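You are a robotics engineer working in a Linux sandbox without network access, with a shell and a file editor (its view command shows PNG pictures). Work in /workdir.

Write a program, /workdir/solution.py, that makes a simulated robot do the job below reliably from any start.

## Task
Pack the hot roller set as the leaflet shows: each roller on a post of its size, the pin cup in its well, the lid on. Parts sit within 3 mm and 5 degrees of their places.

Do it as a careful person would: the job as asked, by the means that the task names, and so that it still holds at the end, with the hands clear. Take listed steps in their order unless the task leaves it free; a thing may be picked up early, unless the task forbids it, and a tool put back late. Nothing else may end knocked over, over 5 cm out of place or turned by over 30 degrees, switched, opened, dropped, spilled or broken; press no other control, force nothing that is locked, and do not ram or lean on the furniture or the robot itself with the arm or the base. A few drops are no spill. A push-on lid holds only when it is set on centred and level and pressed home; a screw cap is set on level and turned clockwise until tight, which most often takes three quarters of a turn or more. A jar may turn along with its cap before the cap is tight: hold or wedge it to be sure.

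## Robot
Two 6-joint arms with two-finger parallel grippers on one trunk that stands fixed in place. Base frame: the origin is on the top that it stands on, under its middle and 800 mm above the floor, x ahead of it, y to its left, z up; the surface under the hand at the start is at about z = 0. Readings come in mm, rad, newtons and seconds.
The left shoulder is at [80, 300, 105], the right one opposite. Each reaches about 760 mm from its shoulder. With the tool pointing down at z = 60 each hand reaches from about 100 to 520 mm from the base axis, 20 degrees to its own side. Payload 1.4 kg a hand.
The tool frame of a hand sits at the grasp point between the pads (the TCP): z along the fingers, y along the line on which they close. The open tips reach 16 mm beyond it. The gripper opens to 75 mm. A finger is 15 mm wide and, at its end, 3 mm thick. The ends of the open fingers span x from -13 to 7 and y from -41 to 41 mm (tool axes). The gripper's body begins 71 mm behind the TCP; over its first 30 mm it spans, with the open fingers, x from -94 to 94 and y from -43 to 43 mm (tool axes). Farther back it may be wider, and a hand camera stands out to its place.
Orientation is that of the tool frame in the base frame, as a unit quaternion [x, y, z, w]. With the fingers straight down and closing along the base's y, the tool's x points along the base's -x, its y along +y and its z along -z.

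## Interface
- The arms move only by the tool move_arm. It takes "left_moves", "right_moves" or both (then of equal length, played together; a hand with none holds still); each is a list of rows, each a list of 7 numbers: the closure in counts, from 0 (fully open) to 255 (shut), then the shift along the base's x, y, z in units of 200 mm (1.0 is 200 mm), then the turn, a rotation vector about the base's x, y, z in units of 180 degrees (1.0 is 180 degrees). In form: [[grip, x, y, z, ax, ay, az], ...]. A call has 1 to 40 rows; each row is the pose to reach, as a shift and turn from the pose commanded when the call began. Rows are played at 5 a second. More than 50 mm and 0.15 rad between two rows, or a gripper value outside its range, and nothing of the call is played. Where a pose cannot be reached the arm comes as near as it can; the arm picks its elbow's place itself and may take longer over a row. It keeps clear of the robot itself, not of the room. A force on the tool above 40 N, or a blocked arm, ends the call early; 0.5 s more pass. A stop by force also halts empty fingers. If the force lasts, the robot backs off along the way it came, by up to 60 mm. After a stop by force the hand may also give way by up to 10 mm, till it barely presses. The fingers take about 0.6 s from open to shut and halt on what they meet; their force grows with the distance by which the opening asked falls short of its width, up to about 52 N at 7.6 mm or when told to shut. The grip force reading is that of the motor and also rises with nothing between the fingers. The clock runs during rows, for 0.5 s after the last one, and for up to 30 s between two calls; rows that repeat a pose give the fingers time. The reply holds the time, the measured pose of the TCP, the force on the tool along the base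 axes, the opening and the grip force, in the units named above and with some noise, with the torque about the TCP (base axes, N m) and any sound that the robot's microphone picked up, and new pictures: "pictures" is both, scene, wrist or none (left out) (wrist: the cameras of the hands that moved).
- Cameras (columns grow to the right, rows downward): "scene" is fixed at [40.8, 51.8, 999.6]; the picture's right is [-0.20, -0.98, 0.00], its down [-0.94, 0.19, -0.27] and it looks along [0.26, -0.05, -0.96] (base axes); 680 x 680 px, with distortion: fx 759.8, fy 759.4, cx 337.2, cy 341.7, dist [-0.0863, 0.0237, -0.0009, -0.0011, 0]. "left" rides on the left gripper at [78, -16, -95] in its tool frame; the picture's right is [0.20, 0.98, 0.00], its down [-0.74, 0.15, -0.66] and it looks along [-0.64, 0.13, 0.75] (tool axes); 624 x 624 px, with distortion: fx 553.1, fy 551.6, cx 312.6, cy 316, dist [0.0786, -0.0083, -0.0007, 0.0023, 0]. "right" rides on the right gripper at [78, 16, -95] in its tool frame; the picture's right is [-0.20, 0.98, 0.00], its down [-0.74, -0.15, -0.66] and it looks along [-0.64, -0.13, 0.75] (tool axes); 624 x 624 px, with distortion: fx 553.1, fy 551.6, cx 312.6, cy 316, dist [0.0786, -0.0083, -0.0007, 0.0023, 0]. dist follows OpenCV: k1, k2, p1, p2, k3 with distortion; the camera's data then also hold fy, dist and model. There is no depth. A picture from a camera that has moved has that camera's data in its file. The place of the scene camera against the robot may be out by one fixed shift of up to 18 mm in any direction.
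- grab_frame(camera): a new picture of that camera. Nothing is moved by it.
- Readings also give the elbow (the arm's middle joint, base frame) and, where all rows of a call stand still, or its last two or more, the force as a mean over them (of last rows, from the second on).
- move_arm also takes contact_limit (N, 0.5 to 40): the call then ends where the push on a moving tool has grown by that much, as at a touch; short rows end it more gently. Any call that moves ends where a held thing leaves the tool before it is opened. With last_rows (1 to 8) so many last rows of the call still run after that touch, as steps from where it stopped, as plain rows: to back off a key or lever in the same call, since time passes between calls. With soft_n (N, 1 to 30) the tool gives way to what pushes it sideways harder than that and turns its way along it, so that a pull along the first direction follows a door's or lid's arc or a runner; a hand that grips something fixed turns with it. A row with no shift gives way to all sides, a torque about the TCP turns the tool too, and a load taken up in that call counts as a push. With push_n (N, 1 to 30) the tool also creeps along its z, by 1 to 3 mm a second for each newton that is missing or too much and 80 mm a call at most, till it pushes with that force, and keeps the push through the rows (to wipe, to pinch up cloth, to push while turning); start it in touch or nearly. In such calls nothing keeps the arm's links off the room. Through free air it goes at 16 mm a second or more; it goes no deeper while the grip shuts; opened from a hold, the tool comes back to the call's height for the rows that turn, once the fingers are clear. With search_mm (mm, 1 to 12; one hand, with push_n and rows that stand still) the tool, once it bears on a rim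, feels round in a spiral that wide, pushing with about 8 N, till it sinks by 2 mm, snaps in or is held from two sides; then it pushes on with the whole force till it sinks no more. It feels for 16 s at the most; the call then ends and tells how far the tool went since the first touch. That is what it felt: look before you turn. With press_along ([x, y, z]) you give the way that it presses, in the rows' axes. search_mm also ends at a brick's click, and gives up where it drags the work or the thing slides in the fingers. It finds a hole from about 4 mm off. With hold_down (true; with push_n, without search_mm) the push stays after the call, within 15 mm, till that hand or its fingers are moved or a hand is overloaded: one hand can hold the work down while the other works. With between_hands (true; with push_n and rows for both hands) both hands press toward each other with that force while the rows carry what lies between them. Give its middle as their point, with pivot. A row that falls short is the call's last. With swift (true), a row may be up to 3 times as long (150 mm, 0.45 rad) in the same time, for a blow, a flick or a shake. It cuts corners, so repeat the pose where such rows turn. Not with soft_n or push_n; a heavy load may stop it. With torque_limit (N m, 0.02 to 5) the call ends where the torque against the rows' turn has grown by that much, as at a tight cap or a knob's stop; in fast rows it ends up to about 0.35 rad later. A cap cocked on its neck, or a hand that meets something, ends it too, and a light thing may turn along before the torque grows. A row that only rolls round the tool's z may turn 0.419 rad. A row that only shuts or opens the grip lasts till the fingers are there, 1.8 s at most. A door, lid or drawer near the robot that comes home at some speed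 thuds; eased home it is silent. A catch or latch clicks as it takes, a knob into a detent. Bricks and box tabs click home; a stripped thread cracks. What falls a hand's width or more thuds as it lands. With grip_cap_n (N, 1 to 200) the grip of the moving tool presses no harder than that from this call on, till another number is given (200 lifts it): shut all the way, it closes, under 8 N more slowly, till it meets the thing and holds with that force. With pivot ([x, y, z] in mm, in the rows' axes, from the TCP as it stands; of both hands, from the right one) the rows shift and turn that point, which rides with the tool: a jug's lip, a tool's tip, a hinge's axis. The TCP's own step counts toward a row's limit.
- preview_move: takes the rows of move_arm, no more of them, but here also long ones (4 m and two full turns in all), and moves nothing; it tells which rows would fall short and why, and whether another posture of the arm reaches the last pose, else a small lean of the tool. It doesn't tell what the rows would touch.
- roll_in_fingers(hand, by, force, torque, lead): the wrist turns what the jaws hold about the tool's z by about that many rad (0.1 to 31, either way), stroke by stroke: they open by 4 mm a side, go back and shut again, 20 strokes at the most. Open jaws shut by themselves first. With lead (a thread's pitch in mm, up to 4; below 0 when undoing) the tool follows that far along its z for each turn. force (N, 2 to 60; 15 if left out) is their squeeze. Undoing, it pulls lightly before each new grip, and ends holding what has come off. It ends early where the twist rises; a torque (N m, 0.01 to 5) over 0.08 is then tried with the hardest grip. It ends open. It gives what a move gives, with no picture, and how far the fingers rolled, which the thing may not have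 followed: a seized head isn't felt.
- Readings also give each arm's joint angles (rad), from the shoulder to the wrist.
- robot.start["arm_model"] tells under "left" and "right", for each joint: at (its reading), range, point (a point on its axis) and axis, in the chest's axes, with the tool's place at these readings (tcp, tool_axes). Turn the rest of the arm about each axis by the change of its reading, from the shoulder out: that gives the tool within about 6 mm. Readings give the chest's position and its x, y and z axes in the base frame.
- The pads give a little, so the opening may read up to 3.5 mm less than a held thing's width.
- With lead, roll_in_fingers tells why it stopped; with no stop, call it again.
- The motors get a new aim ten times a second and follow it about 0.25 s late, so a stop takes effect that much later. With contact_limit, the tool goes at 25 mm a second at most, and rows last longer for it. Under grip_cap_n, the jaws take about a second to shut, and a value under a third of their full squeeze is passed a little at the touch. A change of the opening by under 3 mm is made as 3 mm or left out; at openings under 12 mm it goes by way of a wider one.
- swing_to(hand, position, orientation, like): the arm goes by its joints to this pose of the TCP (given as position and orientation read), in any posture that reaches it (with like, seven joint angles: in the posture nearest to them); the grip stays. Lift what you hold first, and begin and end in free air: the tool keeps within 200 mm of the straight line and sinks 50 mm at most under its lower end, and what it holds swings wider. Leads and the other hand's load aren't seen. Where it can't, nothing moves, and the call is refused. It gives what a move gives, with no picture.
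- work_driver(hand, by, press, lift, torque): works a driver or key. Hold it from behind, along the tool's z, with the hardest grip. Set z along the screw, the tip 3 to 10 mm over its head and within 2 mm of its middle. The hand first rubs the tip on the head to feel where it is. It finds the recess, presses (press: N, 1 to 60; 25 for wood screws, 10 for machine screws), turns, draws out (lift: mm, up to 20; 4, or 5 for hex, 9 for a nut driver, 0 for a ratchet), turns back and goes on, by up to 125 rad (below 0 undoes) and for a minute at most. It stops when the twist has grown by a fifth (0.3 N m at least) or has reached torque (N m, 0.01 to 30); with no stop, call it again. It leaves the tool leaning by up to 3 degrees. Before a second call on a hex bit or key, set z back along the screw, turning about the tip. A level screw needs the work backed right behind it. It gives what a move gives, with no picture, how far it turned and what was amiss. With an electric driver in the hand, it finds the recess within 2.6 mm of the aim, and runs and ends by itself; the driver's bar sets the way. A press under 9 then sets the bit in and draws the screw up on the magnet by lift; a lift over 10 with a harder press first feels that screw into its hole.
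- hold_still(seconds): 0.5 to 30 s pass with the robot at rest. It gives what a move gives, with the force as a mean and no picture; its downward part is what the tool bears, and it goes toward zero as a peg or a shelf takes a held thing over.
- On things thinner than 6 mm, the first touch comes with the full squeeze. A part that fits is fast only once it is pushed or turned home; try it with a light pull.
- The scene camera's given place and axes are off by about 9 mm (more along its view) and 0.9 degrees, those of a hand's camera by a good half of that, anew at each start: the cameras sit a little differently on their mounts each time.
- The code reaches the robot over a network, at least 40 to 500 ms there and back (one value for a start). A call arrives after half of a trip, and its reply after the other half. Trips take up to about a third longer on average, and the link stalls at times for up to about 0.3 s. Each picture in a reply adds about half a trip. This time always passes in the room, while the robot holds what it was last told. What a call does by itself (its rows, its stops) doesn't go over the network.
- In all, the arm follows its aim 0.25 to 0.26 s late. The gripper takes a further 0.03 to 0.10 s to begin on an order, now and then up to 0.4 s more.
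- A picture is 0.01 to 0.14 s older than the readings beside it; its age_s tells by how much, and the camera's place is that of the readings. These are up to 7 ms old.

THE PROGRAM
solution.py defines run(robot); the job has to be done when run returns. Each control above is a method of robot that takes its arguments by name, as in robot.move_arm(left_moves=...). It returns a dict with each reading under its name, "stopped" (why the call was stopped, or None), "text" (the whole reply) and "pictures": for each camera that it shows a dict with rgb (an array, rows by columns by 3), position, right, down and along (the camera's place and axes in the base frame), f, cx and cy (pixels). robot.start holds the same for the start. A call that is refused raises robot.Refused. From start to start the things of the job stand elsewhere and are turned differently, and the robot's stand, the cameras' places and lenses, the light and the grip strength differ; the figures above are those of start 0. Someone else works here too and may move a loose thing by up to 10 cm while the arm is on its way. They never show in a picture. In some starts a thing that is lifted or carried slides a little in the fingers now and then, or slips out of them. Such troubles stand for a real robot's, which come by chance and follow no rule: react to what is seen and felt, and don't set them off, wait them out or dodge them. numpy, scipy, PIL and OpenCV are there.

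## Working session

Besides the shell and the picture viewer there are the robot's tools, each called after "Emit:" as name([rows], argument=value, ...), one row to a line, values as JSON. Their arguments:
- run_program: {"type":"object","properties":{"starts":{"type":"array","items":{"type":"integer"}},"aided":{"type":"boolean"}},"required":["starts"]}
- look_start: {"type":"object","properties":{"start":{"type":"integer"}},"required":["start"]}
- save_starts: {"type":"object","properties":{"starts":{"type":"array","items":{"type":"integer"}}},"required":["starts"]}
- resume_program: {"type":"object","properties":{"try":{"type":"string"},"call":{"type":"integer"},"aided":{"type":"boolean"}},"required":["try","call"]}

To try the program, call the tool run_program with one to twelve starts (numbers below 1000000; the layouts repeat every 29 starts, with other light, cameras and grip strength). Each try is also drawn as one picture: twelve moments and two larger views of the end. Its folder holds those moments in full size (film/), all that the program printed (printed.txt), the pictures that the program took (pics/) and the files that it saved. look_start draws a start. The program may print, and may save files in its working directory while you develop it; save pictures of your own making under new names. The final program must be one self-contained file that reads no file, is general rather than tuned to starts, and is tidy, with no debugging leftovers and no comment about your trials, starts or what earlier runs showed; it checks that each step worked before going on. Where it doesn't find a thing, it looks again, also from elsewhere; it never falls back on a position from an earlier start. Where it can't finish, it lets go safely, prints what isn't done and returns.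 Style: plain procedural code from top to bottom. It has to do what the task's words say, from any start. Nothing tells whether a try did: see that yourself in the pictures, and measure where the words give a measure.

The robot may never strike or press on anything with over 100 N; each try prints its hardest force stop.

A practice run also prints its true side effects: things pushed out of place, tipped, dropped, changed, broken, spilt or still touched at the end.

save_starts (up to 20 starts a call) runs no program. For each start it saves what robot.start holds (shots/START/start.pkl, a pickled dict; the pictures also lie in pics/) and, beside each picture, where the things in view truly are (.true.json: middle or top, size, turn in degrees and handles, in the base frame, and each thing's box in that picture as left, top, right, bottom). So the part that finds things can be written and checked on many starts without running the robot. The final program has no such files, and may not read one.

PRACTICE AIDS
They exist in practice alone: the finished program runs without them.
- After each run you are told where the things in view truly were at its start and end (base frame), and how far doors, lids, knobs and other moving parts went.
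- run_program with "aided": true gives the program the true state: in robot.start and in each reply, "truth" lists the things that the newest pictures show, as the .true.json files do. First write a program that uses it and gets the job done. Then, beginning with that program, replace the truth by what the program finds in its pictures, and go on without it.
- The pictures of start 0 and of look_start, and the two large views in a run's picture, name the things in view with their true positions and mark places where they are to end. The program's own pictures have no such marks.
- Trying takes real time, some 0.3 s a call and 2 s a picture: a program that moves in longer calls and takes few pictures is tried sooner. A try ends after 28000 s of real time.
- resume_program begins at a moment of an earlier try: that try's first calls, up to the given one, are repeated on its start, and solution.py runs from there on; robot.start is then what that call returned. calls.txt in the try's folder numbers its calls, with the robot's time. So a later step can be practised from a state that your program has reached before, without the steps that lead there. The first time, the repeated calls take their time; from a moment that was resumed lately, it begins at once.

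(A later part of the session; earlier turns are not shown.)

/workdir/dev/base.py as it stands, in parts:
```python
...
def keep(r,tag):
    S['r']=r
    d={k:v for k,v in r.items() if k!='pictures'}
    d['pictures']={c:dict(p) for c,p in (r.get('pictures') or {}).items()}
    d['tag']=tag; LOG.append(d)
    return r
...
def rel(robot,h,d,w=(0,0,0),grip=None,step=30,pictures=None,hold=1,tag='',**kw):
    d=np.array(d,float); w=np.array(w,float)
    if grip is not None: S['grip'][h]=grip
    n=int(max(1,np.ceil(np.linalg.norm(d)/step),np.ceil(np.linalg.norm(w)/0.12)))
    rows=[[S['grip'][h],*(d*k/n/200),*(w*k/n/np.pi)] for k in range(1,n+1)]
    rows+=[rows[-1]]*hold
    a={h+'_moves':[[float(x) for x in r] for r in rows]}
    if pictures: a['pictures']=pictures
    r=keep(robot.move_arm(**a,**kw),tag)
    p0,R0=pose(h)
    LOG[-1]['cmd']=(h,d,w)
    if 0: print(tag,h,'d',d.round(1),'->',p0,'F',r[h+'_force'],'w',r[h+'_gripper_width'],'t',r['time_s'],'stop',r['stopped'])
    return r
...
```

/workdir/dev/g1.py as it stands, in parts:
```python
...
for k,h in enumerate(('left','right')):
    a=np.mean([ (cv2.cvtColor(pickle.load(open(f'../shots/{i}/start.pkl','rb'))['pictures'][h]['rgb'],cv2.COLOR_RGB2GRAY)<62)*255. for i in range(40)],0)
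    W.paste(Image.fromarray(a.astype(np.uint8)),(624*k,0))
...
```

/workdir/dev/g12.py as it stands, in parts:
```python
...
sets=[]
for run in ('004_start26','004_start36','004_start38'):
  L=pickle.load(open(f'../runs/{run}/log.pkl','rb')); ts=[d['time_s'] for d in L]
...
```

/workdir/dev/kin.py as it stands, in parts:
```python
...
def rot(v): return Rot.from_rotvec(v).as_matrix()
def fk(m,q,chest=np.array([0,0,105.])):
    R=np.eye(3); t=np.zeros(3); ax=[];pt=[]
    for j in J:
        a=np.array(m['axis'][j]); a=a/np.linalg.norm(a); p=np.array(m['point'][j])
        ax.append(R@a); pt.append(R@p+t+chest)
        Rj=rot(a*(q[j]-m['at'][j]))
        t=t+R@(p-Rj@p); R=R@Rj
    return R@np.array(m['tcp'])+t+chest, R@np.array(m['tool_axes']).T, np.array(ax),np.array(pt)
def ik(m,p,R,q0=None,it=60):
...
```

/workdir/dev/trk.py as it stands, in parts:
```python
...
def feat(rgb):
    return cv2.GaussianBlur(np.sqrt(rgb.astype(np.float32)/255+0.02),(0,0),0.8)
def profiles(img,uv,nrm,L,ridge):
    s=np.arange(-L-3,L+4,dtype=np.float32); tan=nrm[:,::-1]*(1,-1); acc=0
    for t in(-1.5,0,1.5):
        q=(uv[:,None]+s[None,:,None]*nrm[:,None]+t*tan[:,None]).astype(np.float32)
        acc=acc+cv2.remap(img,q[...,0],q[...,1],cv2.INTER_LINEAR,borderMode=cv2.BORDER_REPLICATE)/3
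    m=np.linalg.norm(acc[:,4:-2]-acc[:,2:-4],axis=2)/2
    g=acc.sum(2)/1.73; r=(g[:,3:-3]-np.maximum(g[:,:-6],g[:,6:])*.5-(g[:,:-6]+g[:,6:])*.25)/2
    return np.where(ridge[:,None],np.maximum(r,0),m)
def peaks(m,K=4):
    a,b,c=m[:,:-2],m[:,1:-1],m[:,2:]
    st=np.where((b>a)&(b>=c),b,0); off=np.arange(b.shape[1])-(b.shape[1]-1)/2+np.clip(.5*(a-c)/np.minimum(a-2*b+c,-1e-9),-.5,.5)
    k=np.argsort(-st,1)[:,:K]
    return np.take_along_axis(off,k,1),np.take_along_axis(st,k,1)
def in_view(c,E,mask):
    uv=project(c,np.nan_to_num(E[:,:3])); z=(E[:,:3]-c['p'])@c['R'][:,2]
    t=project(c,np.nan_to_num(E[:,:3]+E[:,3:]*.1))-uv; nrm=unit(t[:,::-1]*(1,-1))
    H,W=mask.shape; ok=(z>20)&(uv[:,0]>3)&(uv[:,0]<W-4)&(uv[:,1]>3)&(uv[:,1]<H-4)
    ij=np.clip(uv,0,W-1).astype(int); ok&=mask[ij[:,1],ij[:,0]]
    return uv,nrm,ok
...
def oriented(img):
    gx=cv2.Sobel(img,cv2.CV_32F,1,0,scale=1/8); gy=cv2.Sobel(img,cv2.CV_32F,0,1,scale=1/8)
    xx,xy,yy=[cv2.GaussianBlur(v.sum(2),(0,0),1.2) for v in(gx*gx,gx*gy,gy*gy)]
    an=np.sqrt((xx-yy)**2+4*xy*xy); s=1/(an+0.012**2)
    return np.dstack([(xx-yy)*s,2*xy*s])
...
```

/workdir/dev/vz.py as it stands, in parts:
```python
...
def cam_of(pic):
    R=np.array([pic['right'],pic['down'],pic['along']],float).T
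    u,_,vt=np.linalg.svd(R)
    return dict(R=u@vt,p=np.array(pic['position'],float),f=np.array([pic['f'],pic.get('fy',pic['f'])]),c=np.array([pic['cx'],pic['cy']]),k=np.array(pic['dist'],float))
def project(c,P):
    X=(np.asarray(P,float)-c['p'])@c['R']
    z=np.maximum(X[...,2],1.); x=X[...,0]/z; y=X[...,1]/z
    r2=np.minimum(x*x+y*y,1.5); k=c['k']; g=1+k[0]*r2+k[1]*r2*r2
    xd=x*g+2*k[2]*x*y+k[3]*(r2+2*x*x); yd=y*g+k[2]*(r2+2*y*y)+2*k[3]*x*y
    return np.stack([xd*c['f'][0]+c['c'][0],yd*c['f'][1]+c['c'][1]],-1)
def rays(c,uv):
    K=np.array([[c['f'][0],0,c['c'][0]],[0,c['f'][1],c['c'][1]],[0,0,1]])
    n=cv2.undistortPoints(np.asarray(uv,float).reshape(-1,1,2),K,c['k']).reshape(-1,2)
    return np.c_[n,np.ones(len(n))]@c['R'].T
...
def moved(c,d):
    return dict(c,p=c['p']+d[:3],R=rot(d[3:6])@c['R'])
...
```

```bash
cd /workdir/dev; cat > f1.py <<'EOF'
import kin, pickle, numpy as np
from kin import Rot, rot
from PIL import Image, ImageDraw
np.set_printoptions(precision=2,suppress=True,linewidth=190)
im=Image.new('RGB',(1800,800),'white'); dr=ImageDraw.Draw(im); row=0
for run in ('005_start0','005_start2'):
  L=pickle.load(open(f'../runs/{run}/log.pkl','rb'))
  for h in('left','right'):
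    m=L[0]['arm_model'][h]; P,R,_,_=kin.fk(m,L[0][h+'_joint angles']); q0=np.array(L[0][h+'_joint angles']); D=[]
    for d in L[1:]:
        if d['cmd'][0]!=h: continue
        P=P+d['cmd'][1]; R=rot(d['cmd'][2])@R
        q=np.array(d[h+'_joint angles']); qc,e=kin.ik(m,P,R,q)
        Pm,F,ax,pt=kin.fk(m,q); tq=np.cross(ax,Pm-pt)@np.array(d[h+'_force'])/1000+ax@np.array(d[h+'_ft_torque'])
        lag=np.degrees(qc-q)[kin.J]; mv=np.degrees(q-q0)[kin.J]; q0=q
        if run=='005_start0' and h=='left' and d['tag'] in('small','still'): print(d['tag'],d['cmd'][1],'err',P-d[h+'_position'],'lag',lag,'mv',mv)
        if d['tag']=='fix' and run=='005_start0': print(d['cmd'][1],end=' ')
        if d['tag'] in('mid','fix','up'): D.append((lag,mv,tq))
    for j in range(6):
        dr.rectangle([j*300,row*200,j*300+295,row*200+195],outline='gray'); dr.line([j*300,row*200+100,j*300+295,row*200+100],fill='gray')
        for lag,mv,tq in D:
            u,w=j*300+150+np.arcsinh(mv[j]*2)*35,row*200+100-lag[j]*50; dr.ellipse([u-3,w-3,u+3,w+3],fill='red' if tq[j]>0 else 'blue')
    A=np.array(D); print('\n',run,h,'Nm/deg',[round(np.polyfit(A[:,0,j],A[:,2,j],1)[0],2) for j in range(6)],'corr',[round(np.corrcoef(A[:,0,j],A[:,2,j])[0,1],2) for j in range(6)])
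    row+=1
im.save('/tmp/a.png')
EOF
python3 f1.py | sed 's/np.float64//g' | awk 'NR%2==1 || NR>40'
```

```text
small [0.  1.5 0. ] err [ 0.71 -2.77  1.47] lag [ 0.13  0.27 -0.59  0.02 -0.29 -0.19] mv [-0.23  0.    0.   -0.11 -0.11 -0.34]
small [0.  1.5 0. ] err [ 0.31 -0.17  1.47] lag [-0.1  -0.1  -0.1  -0.09 -0.41 -0.22] mv [-0.11 -0.11  0.11  0.   -0.11 -0.29]
small [0.  1.5 0. ] err [0.61 0.83 3.17] lag [-0.27 -0.53  0.05 -0.15 -0.42 -0.25] mv [-0.11 -0.06  0.46 -0.06  0.   -0.11]
small [0.  1.5 0. ] err [0.21 0.43 2.57] lag [-0.22 -0.5   0.12 -0.14 -0.38 -0.18] mv [-0.17 -0.4   0.4  -0.11 -0.06 -0.29]
small [0.  1.5 0. ] err [0.21 1.23 2.57] lag [-0.28 -0.58  0.3  -0.24 -0.39 -0.33] mv [-0.06 -0.29  0.29  0.    0.    0.  ]
small [ 0.  -1.5  0. ] err [-0.19  0.13  2.57] lag [-0.17 -0.58  0.19 -0.24 -0.28 -0.1 ] mv [0. 0. 0. 0. 0. 0.]
small [ 0.  -1.5  0. ] err [ 0.91 -1.67  2.47] lag [ 0.01 -0.1  -0.39 -0.14 -0.27  0.11] mv [0.17 0.   0.   0.   0.11 0.11]
small [ 0.  -1.5  0. ] err [ 0.61 -4.37  2.27] lag [ 0.36  0.37 -0.86 -0.04 -0.03  0.43] mv [-0.11  0.   -0.11  0.11 -0.11  0.  ]
small [ 0.  -1.5  0. ] err [ 1.31 -4.57  0.67] lag [ 0.36  0.86 -1.16  0.06 -0.02  0.58] mv [ 0.11  0.   -0.17  0.    0.    0.06]
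small [ 0.  -1.5  0. ] err [ 1.11 -3.87  0.67] lag [ 0.3   0.78 -1.08  0.18  0.11  0.5 ] mv [ 0.11  0.29 -0.4   0.    0.    0.06]
small [ 0.   0.  -1.5] err [ 1.01 -4.17 -0.93] lag [ 0.41  0.85 -0.86 -0.    0.17  0.54] mv [ 0.    0.    0.11 -0.11  0.    0.  ]
small [ 0.   0.  -1.5] err [ 0.11 -2.57 -4.13] lag [ 0.3   0.75 -0.05 -0.31  0.17  0.43] mv [ 0.11  0.    0.   -0.11  0.    0.11]
small [ 0.   0.  -1.5] err [-0.79 -1.57 -4.83] lag [ 0.3   0.65  0.19 -0.1   0.17  0.43] mv [ 0.    0.    0.17 -0.4   0.    0.  ]
small [ 0.   0.  -1.5] err [-0.69 -1.97 -3.43] lag [ 0.3   0.56  0.07 -0.12  0.17  0.43] mv [ 0.    0.    0.17 -0.29  0.    0.  ]
small [ 0.   0.  -1.5] err [-0.09 -1.87 -2.73] lag [ 0.3   0.48 -0.06 -0.14  0.17  0.43] mv [ 0.    0.    0.69 -0.52  0.    0.  ]
small [0.  0.  1.5] err [-0.59 -1.77 -2.03] lag [ 0.3   0.48 -0.24  0.09  0.17  0.43] mv [0. 0. 0. 0. 0. 0.]
small [0.  0.  1.5] err [-0.09 -1.87  0.87] lag [ 0.3   0.56 -0.95  0.67  0.17  0.43] mv [ 0.    0.   -0.06  0.11  0.    0.  ]
small [0.  0.  1.5] err [ 0.11 -2.07  1.37] lag [ 0.18  0.64 -1.12  0.74  0.17  0.31] mv [ 0.11  0.   -0.52  0.4   0.    0.11]
small [0.  0.  1.5] err [ 0.41 -2.07  1.27] lag [ 0.3   0.74 -1.12  0.77  0.17  0.31] mv [-0.11  0.   -0.29  0.29  0.    0.  ]
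small [0.  0.  1.5] err [ 0.41 -1.77  0.77] lag [ 0.18  0.73 -1.26  0.79  0.17  0.31] mv [ 0.11  0.11 -0.17  0.17  0.    0.  ]
still [0. 0. 0.] err [ 0.51 -1.67 -0.73] lag [ 0.18  0.8  -0.88  0.53  0.17  0.31] mv [0. 0. 0. 0. 0. 0.]
still [0. 0. 0.] err [ 0.51 -1.57 -0.83] lag [ 0.18  0.8  -0.88  0.53  0.17  0.31] mv [0. 0. 0. 0. 0. 0.]
still [0. 0. 0.] err [ 0.51 -1.57 -0.83] lag [ 0.18  0.8  -0.88  0.53  0.17  0.31] mv [0. 0. 0. 0. 0. 0.]
still [0. 0. 0.] err [ 0.51 -1.47 -0.93] lag [ 0.18  0.8  -0.88  0.53  0.17  0.31] mv [0. 0. 0. 0. 0. 0.]
[-0.55  2.36  0.97] [-0.45  0.96  1.77] [-0.95 -0.24  0.07] [-0.75 -0.04 -0.03] [-3.72  0.75 -1.22] [ 0.08 -1.45 -0.02] [ 0.58 -0.85 -0.12] [ 0.58 -0.75 -0.12] [0.26 2.75 2.66] [-0.94  0.75  1.16] [-0.74  0.45  0.16] [-0.64  0.25 -1.14] [ 1.56 -0.28 -0.84] [ 1.26 -0.58 -0.84] [ 0.26 -0.48 -0.84] [-0.24  0.12 -0.84] [ 1.51  1.85 -1.91] [ 1.21  0.25 -1.21] [-0.19 -0.15 -0.41] [-0.29 -0.05 -0.11] 
 005_start0 left Nm/deg [(-0.87), (0.52), (-1.37), (0.56), (0.05), (-0.05)] corr [(-0.65), (0.72), (-0.82), (0.36), (0.14), (-0.33)]
[ 1.32 -4.73  1.33] [-1.38 -0.03  1.13] [-0.98 -0.13  0.83] [-0.38 -0.53  0.03] [-0.8  -1.   -5.59] [0.4  0.7  3.81] [0.6  1.   3.81] [-0.9  -0.2  -1.89] [-2.1  -0.69  5.04] [-1.2  -0.19  4.34] [0.7  0.31 2.04] [ 0.2   0.21 -0.36] [2.46 4.23 0.97] [ 1.76  2.23 -1.63] [ 0.26  0.73 -1.43] [ 0.16  0.23 -1.63] [-3.11 -2.84  3.37] [-0.51 -0.34  0.57] [ 0.09 -0.14 -0.53] [ 0.69  0.46 -0.23] 
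 005_start0 right Nm/deg [(-0.64), (0.39), (-1.49), (0.57), (-0.05), (-0.08)] corr [(-0.51), (0.54), (-0.81), (0.3), (-0.17), (-0.54)]

 005_start2 left Nm/deg [(-0.32), (0.6), (-1.61), (0.45), (-0.01), (-0.07)] corr [(-0.32), (0.75), (-0.85), (0.26), (-0.04), (-0.53)]

 005_start2 right Nm/deg [(-0.53), (0.43), (-1.6), (0.48), (0.04), (-0.12)] corr [(-0.46), (0.54), (-0.85), (0.29), (0.19), (-0.7)]
```

View /tmp/a.png

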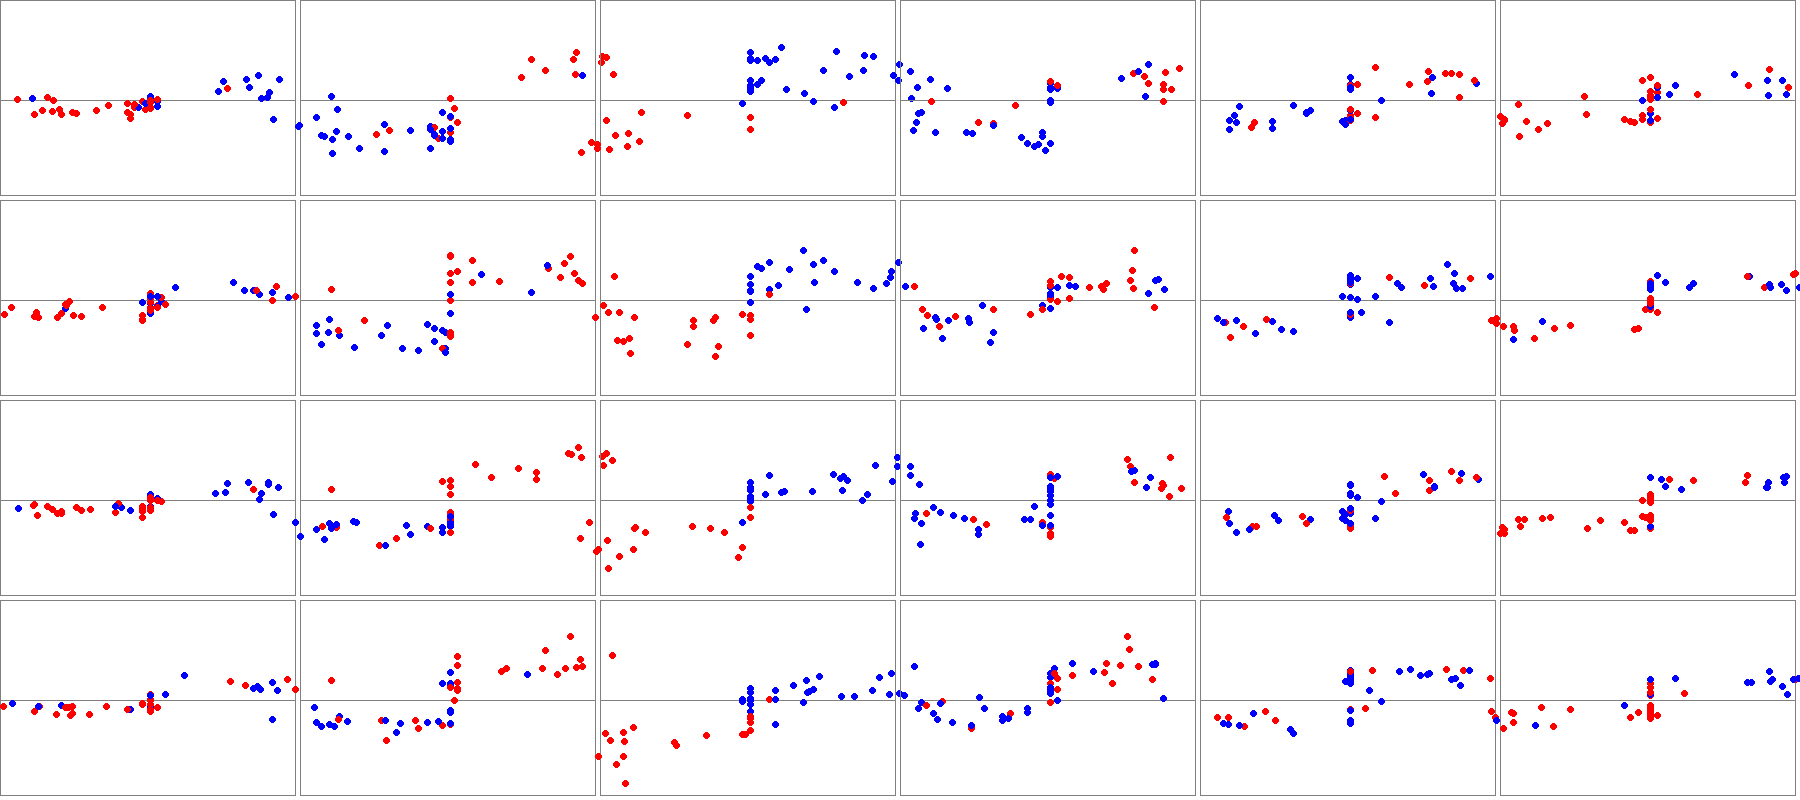

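```bash
cd /workdir/dev; cat > g13.py <<'EOF'
from trk import *
np.set_printoptions(precision=2,suppress=True,linewidth=190)
def nominal(h,pic):
    s=-1 if h=='left' else 1
    c=cam_of(pic); R=np.array([[-.203*s,.979,0],[-.738,-.153*s,-.657],[-.644,-.133*s,.753]]).T; u,_,vt=np.linalg.svd(R)
    return dict(c,R=u@vt,p=np.array([78,16.*s,-95]))
L=pickle.load(open('../runs/004_start26/log.pkl','rb')); c=nominal('left',L[0]['pictures']['left'])
def tri(c,side,obs):
    r=least_squares(lambda P:np.ravel([project(c,P+(0,side*w/2,0))-u for w,u in obs]),np.array([0,0,0.])); return r.x,np.abs(r.fun).max().round(1)
c=moved(c,np.array([-3.5,-5,-4.5,0,0,0]))
if __name__=='__main__':
  for n,s,o in [('tipA',-1,[(75,(178,199)),(50,(231,209)),(25,(285,219)),(0,(340,229))]),('tipB',1,[(75,(499,257)),(50,(450,248)),(25,(402,240)),(0,(346,229))]),
   ('kinkA',-1,[(75,(120,263)),(50,(186,275)),(25,(250,286)),(0,(315,296))]),('kink2A',-1,[(25,(92,456)),(0,(197,466))]),('farB',1,[(75,(478,291)),(50,(429,285)),(25,(383,278))]),
   ('baseinA',-1,[(75,(30,507)),(50,(136,517)),(25,(240,528)),(0,(343,540))]),('baseoutA',-1,[(25,(75,506)),(0,(184,518))]),('lineA',-1,[(75,(63,452)),(50,(158,463)),(25,(248,473)),(0,(346,484))]),('rail',1,[(75,(400,560)),(50,(312,548)),(25,(212,539)),(0,(112,528))])]:
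    print(n,*tri(c,s,o))
  for u in [(478,291),(470,350),(457,562)]:
    d=rays(c,[u])[0]; print(u,c['p']+d*(37.5-c['p'][1])/d[1])
EOF
python3 g13.py
```

```text
tipA [ 7.09 -0.8  12.21] 1.4
tipB [ 7.87  1.09 10.85] 2.7
kinkA [  6.76  -6.71 -13.96] 1.4
kink2A [ 13.   -23.   -59.56] 0.6
farB [-4.36  0.78 11.98] 1.4
baseinA [  8.76  -3.79 -64.6 ] 2.7
baseoutA [ 10.11 -23.48 -64.68] 1.1
lineA [  7.97  -3.06 -56.33] 5.0
rail [  4.89 -32.04 -64.38] 2.6
(478, 291) [-2.82 37.5  10.48]
(470, 350) [-13.71  37.5    0.11]
(457, 562) [-44.37  37.5  -38.94]
```

```bash
cd /workdir/dev; cat > g14.py <<'EOF'
from g13 import *
from PIL import Image
F=dict(xn=7,zt=16,t0=2.2,t1=6.7,z1=-9.5,xn1=7,xn2=13,t2=23,z2=-55,xf0=-4,xf1=-44,y1=0,y0=0,xk=-9,zk=8)
def model(f,w):
    E=[]
    for s in(1,-1):
        y=lambda t:s*(w/2+t)
        E+=[seg((f['xn'],y(f['t0']),f['zt']-1),(f['xn1'],y(f['t1']),f['z1']),16),seg((f['xn1'],y(f['t1']),f['z1']),(f['xn2'],y(f['t2']),f['z2']),16),
            seg((f['xn'],y(0.3),f['zt']),(f['xn'],y(f['t0']-.3),f['zt']),5)]
        if w>45: E+=[seg((f['xn']-1,y(f['y0']),f['zt']),(f['xf0'],y(f['y0']),f['zt']),8),seg((f['xf0'],y(f['y0']),f['zt']),(f['xf1'],y(f['y1']),-30),24)]
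    return np.vstack(E)
cams=[]
for i in range(40):
    s=pickle.load(open(f'../shots/{i}/start.pkl','rb'))
    for h in('left','right'): cams.append(dict(h=h,c0=nominal(h,s['pictures'][h]),pics=[(75,s['pictures'][h]['rgb'])]))
for run in ('004_start26','004_start36','004_start38'):
    L=pickle.load(open(f'../runs/{run}/log.pkl','rb'))
    for h in('left','right'): cams.append(dict(h=h,c0=nominal(h,L[0]['pictures'][h]),pics=[(d[h+'_gripper_width'],d['pictures'][h]['rgb']) for d in L if d['tag']=='fingers' and h in d['pictures']][::-1]))
rng=np.random.default_rng(0); mask=np.ones((624,624),bool); sd=np.array([3,3,3,.005,.005,.005]); hh=np.array([.1,.1,.1,1e-3,1e-3,1e-3])
for C in cams:
    C['img']=[feat(r) for w,r in C['pics']]
    E=model(F,75); c=C['c0']; uv,nrm,ok=in_view(c,E,mask); d2=np.c_[nrm[:,0]**2-nrm[:,1]**2,2*nrm[:,0]*nrm[:,1]].astype(np.float32); O=oriented(C['img'][0])
    J=np.stack([(project(moved(c,np.eye(6)[k]*hh[k]),E[:,:3])-uv)/hh[k] for k in range(6)],0).reshape(6,-1).astype(np.float32)
    X=rng.normal(size=(4000,6))*sd*1.3
    for sg,keep,sh in((6,60,.3),(4,40,.2),(3,20,.1),(2,1,0)):
        q=(X.astype(np.float32)@J).reshape(len(X),-1,2)+uv.astype(np.float32); s=(cv2.remap(cv2.GaussianBlur(O,(0,0),sg),q,None,cv2.INTER_NEAREST)*d2).sum((1,2))
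        X=X[np.argsort(-s)[:keep]]
        if keep>1: X=np.repeat(X,30,0)+sh*sd*rng.normal(size=(30*keep,6))
    C['x']=X[0]
free=[k for k in F if k not in('xk','zk')]
for it,L in enumerate((10,8,6,5,4,4,3,3,3,3,3,3)):
    A=np.eye(len(free))*.3; b=np.zeros(len(free)); keep=[]
    for C in cams:
        c=moved(C['c0'],C['x']); Jc=[];Jg=[];W=[];Rr=[]
        for (w,_),img in zip(C['pics'],C['img']):
            E=model(F,w); uv,nrm,ok=in_view(c,E,mask); off,st=peaks(profiles(img,uv,nrm,L,np.zeros(len(uv),bool))); sc=st**2/(st**2+.012**2)
            ww=sc*np.exp(-.5*(off/(L/2.5))**2); ww/=ww.sum(1,keepdims=True)+.15; ww*=ok[:,None]
            W.append(ww.sum(1)); Rr.append((ww*off).sum(1)/(ww.sum(1)+1e-9))
            Jc.append(np.stack([((project(moved(c,np.eye(6)[k]*hh[k]),E[:,:3])-uv)*nrm).sum(1)/hh[k] for k in range(6)],1))
            Jg.append(np.stack([((project(c,model(dict(F,**{k:F[k]+.02}),w)[:,:3])-uv)*nrm).sum(1)/.02 for k in free],1))
        Jc=np.vstack(Jc);Jg=np.vstack(Jg);W=np.hstack(W);Rr=np.hstack(Rr); C['q']=W.mean(); C['rms']=np.sqrt((W*Rr**2).sum()/W.sum())
        Hcc=Jc.T@(Jc*W[:,None])+np.diag(1/sd**2); bc=Jc.T@(W*Rr)-C['x']/sd**2; Hcg=Jc.T@(Jg*W[:,None]); K=np.linalg.solve(Hcc,Hcg)
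        A+=Jg.T@(Jg*W[:,None])-Hcg.T@K; b+=Jg.T@(W*Rr)-K.T@bc; keep.append((np.linalg.solve(Hcc,bc),K))
    d=np.linalg.solve(A,b)
    for k,x in zip(free,d): F[k]+=x
    for C,(u,K) in zip(cams,keep): C['x']=C['x']+u-K@d
print({k:round(float(v),2) for k,v in F.items()}); X=np.array([C['x'] for C in cams]); print(X.mean(0)*[1,1,1,57,57,57],X.std(0)*[1,1,1,57,57,57]); print(np.sort([C['q'] for C in cams])[:10],np.median([C['rms'] for C in cams]))
print(X[-6:]*[1,1,1,57,57,57])
ims=[]
for C in cams[0:3]+cams[-1:]:
    im=C['pics'][0][1].copy()
    for u in project(moved(C['c0'],C['x']),model(F,75)[:,:3]): cv2.circle(im,tuple(u.round().astype(int)),1,(0,255,0),-1)
    ims.append(im[150:560])
Image.fromarray(np.vstack([np.hstack(ims[:2]),np.hstack(ims[2:])])).save('/tmp/a.png')
EOF
OMP_NUM_THREADS=1 python3 g14.py
```

```text
{'xn': 7.66, 'zt': 13.14, 't0': 2.19, 't1': 6.73, 'z1': -13.59, 'xn1': 7.73, 'xn2': 8.16, 't2': 23.86, 'z2': -55.34, 'xf0': -5.05, 'xf1': -42.61, 'y1': 1.05, 'y0': -0.69, 'xk': -9.0, 'zk': 8.0}
[ 0.01 -0.64 -0.   -0.05  0.03  0.03] [3.96 3.24 4.97 0.26 0.26 0.28]
[0.45 0.47 0.56 0.57 0.69 0.71 0.72 0.72 0.72 0.72] 0.4532607996904708
[[-3.64 -5.3  -3.26  0.11  0.13 -0.08]
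 [ 4.35 -4.82  3.36  0.07  0.3   0.03]
 [-0.96 -0.54  0.49 -0.1   0.37  0.61]
 [ 2.31 -2.63  2.01 -0.4  -0.17  0.26]
 [-6.   -2.82  4.87 -0.39  0.28  0.3 ]
 [ 0.35 -0.95 -7.13 -0.35  0.7  -0.46]]
```

View /tmp/a.png

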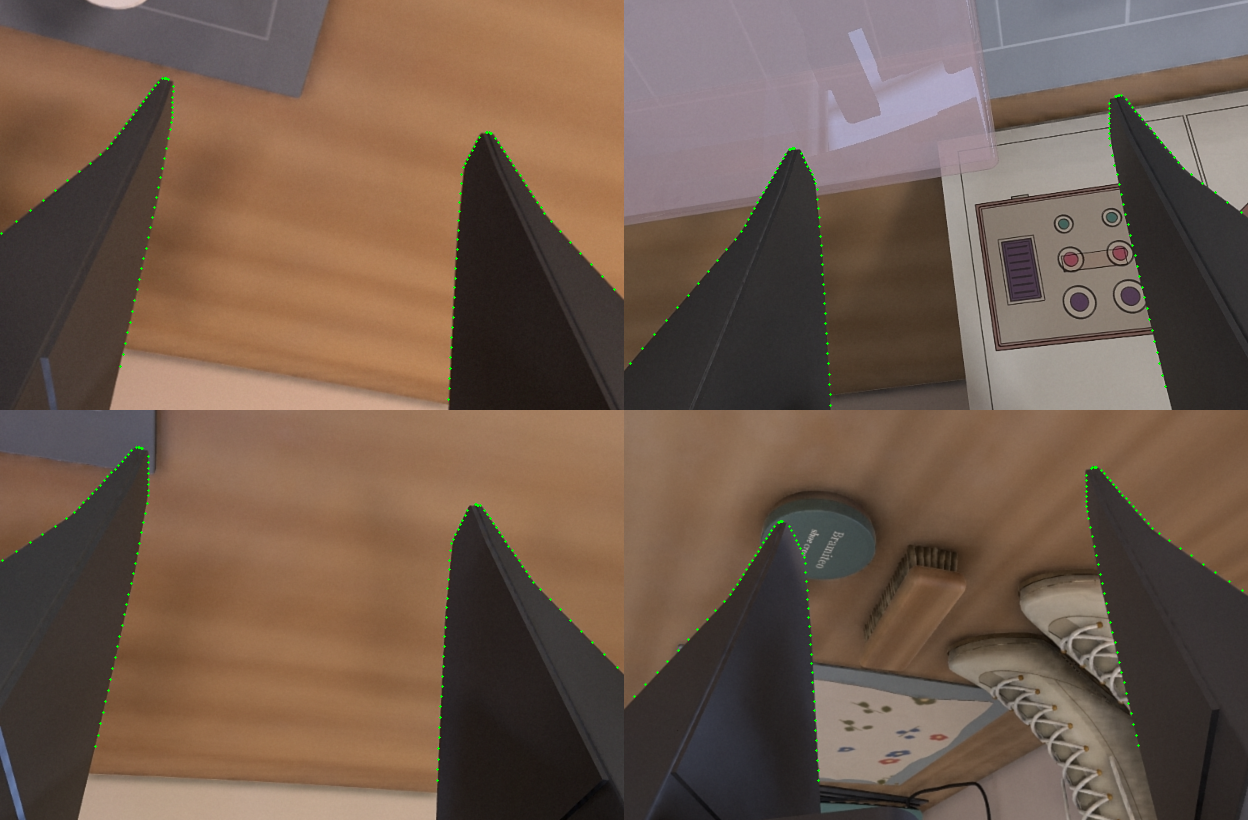

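```bash
cd /workdir; ls; ls dev runs; wc -l dev/*.py
```

```text
dev
pics
runs
shots
solution.py
start0
dev:
base.py
e1.py
e2.py
e3.py
f1.py
g.pkl
g1.py
g10.py
g11.py
g12.py
g13.py
g14.py
g2.py
g3.py
g4.py
g5.py
g6.py
g7.py
g8.py
g9.py
kin.py
mont.py
trk.py
views.pkl
vz.py

runs:
003_start0
004_start26
004_start36
004_start38
005_start0
005_start2
   37 dev/base.py
   12 dev/e1.py
   30 dev/e2.py
   20 dev/e3.py
   25 dev/f1.py
   12 dev/g1.py
   26 dev/g10.py
   47 dev/g11.py
   40 dev/g12.py
   17 dev/g13.py
   54 dev/g14.py
   23 dev/g2.py
   12 dev/g3.py
   22 dev/g4.py
   18 dev/g5.py
   28 dev/g6.py
   21 dev/g7.py
   30 dev/g8.py
   23 dev/g9.py
   39 dev/kin.py
   12 dev/mont.py
  155 dev/trk.py
   26 dev/vz.py
  729 total
```

```bash
cd /workdir; cat dev/base.py dev/kin.py dev/vz.py
```

```text
import numpy as np, pickle
from scipy.spatial.transform import Rotation as Rot
LOG=[]
def rot(v): return Rot.from_rotvec(v).as_matrix()
def tool(az,pitch,roll=0):
    return rot([0,0,np.radians(az)])@rot([0,-np.radians(pitch),0])@rot([np.radians(roll),0,0])@np.diag([-1.,1,-1])
S={'grip':{'left':0,'right':0}}
def pose(h):
    r=S['r']; return np.array(r[h+'_position'],float),Rot.from_quat(r[h+'_orientation']).as_matrix()
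def keep(r,tag):
    S['r']=r
    d={k:v for k,v in r.items() if k!='pictures'}
    d['pictures']={c:dict(p) for c,p in (r.get('pictures') or {}).items()}
    d['tag']=tag; LOG.append(d)
    return r
def go(robot,h,p,R=None,grip=None,step=30,pictures=None,hold=1,tag='',**kw):
    p0,R0=pose(h)
    d=np.array(p,float)-p0; w=np.zeros(3) if R is None else Rot.from_matrix(R@R0.T).as_rotvec()
    return rel(robot,h,d,w,grip,step,pictures,hold,tag,**kw)
def rel(robot,h,d,w=(0,0,0),grip=None,step=30,pictures=None,hold=1,tag='',**kw):
    d=np.array(d,float); w=np.array(w,float)
    if grip is not None: S['grip'][h]=grip
    n=int(max(1,np.ceil(np.linalg.norm(d)/step),np.ceil(np.linalg.norm(w)/0.12)))
    rows=[[S['grip'][h],*(d*k/n/200),*(w*k/n/np.pi)] for k in range(1,n+1)]
    rows+=[rows[-1]]*hold
    a={h+'_moves':[[float(x) for x in r] for r in rows]}
    if pictures: a['pictures']=pictures
    r=keep(robot.move_arm(**a,**kw),tag)
    p0,R0=pose(h)
    LOG[-1]['cmd']=(h,d,w)
    if 0: print(tag,h,'d',d.round(1),'->',p0,'F',r[h+'_force'],'w',r[h+'_gripper_width'],'t',r['time_s'],'stop',r['stopped'])
    return r
def aim(h,p,pitch,daz=0):
    b=np.array([60,300 if h=='left' else -300])
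    return tool(np.degrees(np.arctan2(p[1]-b[1],p[0]-b[0]))+daz,pitch)
def dump():
    pickle.dump(LOG,open('log.pkl','wb'))
import numpy as np, pickle
from scipy.spatial.transform import Rotation as Rot
J=[0,1,3,4,5,6]
def rot(v): return Rot.from_rotvec(v).as_matrix()
def fk(m,q,chest=np.array([0,0,105.])):
    R=np.eye(3); t=np.zeros(3); ax=[];pt=[]
    for j in J:
        a=np.array(m['axis'][j]); a=a/np.linalg.norm(a); p=np.array(m['point'][j])
        ax.append(R@a); pt.append(R@p+t+chest)
        Rj=rot(a*(q[j]-m['at'][j]))
        t=t+R@(p-Rj@p); R=R@Rj
    return R@np.array(m['tcp'])+t+chest, R@np.array(m['tool_axes']).T, np.array(ax),np.array(pt)
def ik(m,p,R,q0=None,it=60):
    q=np.array(m['at'] if q0 is None else q0,float)
    rg=np.array(m['range'])
    for i in range(it):
        P,Q,ax,pt=fk(m,q)
        e=np.r_[p-P,200*Rot.from_matrix(R@Q.T).as_rotvec()]
        if np.linalg.norm(e)<0.1: break
        Jm=np.vstack([np.cross(ax,P-pt).T,200*ax.T])
        dq=np.linalg.solve(Jm.T@Jm+100*np.eye(6),Jm.T@e)
        dq*=min(1,0.4/np.abs(dq).max())
        q[J]+=dq; q=np.clip(q,rg[:,0],rg[:,1])
    return q,np.linalg.norm(e)
def tool(az,pitch):
    return rot([0,0,az])@rot([0,-pitch,0])@np.diag([-1.,1,-1])
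if __name__=='__main__':
    s=pickle.load(open('../shots/0/start.pkl','rb'))
    m=s['arm_model']['left']
    print(fk(m,s['left_joint angles'])[:2])
    for pitch in (-45,-30,-15,0,10,20,25,30,35,45):
        print('pitch',pitch)
        for z in (15,55,100,160,180,220):
            ok=[]
            for r in range(60,760,10):
                q,e=ik(m,np.array([60+r,300,z]),tool(0,np.radians(pitch)))
                if e<0.5: ok.append(r)
            print('   z',z,(min(ok),max(ok),len(ok)) if ok else None,end='')
        print()
import numpy as np, cv2, pickle, json
from scipy.spatial.transform import Rotation as Rot
from scipy.optimize import least_squares
def rot(v): return Rot.from_rotvec(v).as_matrix()
def cam_of(pic):
    R=np.array([pic['right'],pic['down'],pic['along']],float).T
    u,_,vt=np.linalg.svd(R)
    return dict(R=u@vt,p=np.array(pic['position'],float),f=np.array([pic['f'],pic.get('fy',pic['f'])]),c=np.array([pic['cx'],pic['cy']]),k=np.array(pic['dist'],float))
def project(c,P):
    X=(np.asarray(P,float)-c['p'])@c['R']
    z=np.maximum(X[...,2],1.); x=X[...,0]/z; y=X[...,1]/z
    r2=np.minimum(x*x+y*y,1.5); k=c['k']; g=1+k[0]*r2+k[1]*r2*r2
    xd=x*g+2*k[2]*x*y+k[3]*(r2+2*x*x); yd=y*g+k[2]*(r2+2*y*y)+2*k[3]*x*y
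    return np.stack([xd*c['f'][0]+c['c'][0],yd*c['f'][1]+c['c'][1]],-1)
def rays(c,uv):
    K=np.array([[c['f'][0],0,c['c'][0]],[0,c['f'][1],c['c'][1]],[0,0,1]])
    n=cv2.undistortPoints(np.asarray(uv,float).reshape(-1,1,2),K,c['k']).reshape(-1,2)
    return np.c_[n,np.ones(len(n))]@c['R'].T
def on_plane(c,uv,z):
    d=rays(c,uv); return c['p']+d*((z-c['p'][2])/d[:,2])[:,None]
def moved(c,d):
    return dict(c,p=c['p']+d[:3],R=rot(d[3:6])@c['R'])
def top_view(c,rgb,z,x0,x1,y0,y1,res):
    X,Y=np.meshgrid(np.arange(x1,x0,-res),np.arange(y1,y0,-res),indexing='ij')
    uv=project(c,np.stack([X,Y,np.full_like(X,z,dtype=float)],-1)).astype(np.float32)
    return cv2.remap(rgb,uv[...,0],uv[...,1],cv2.INTER_CUBIC)
```

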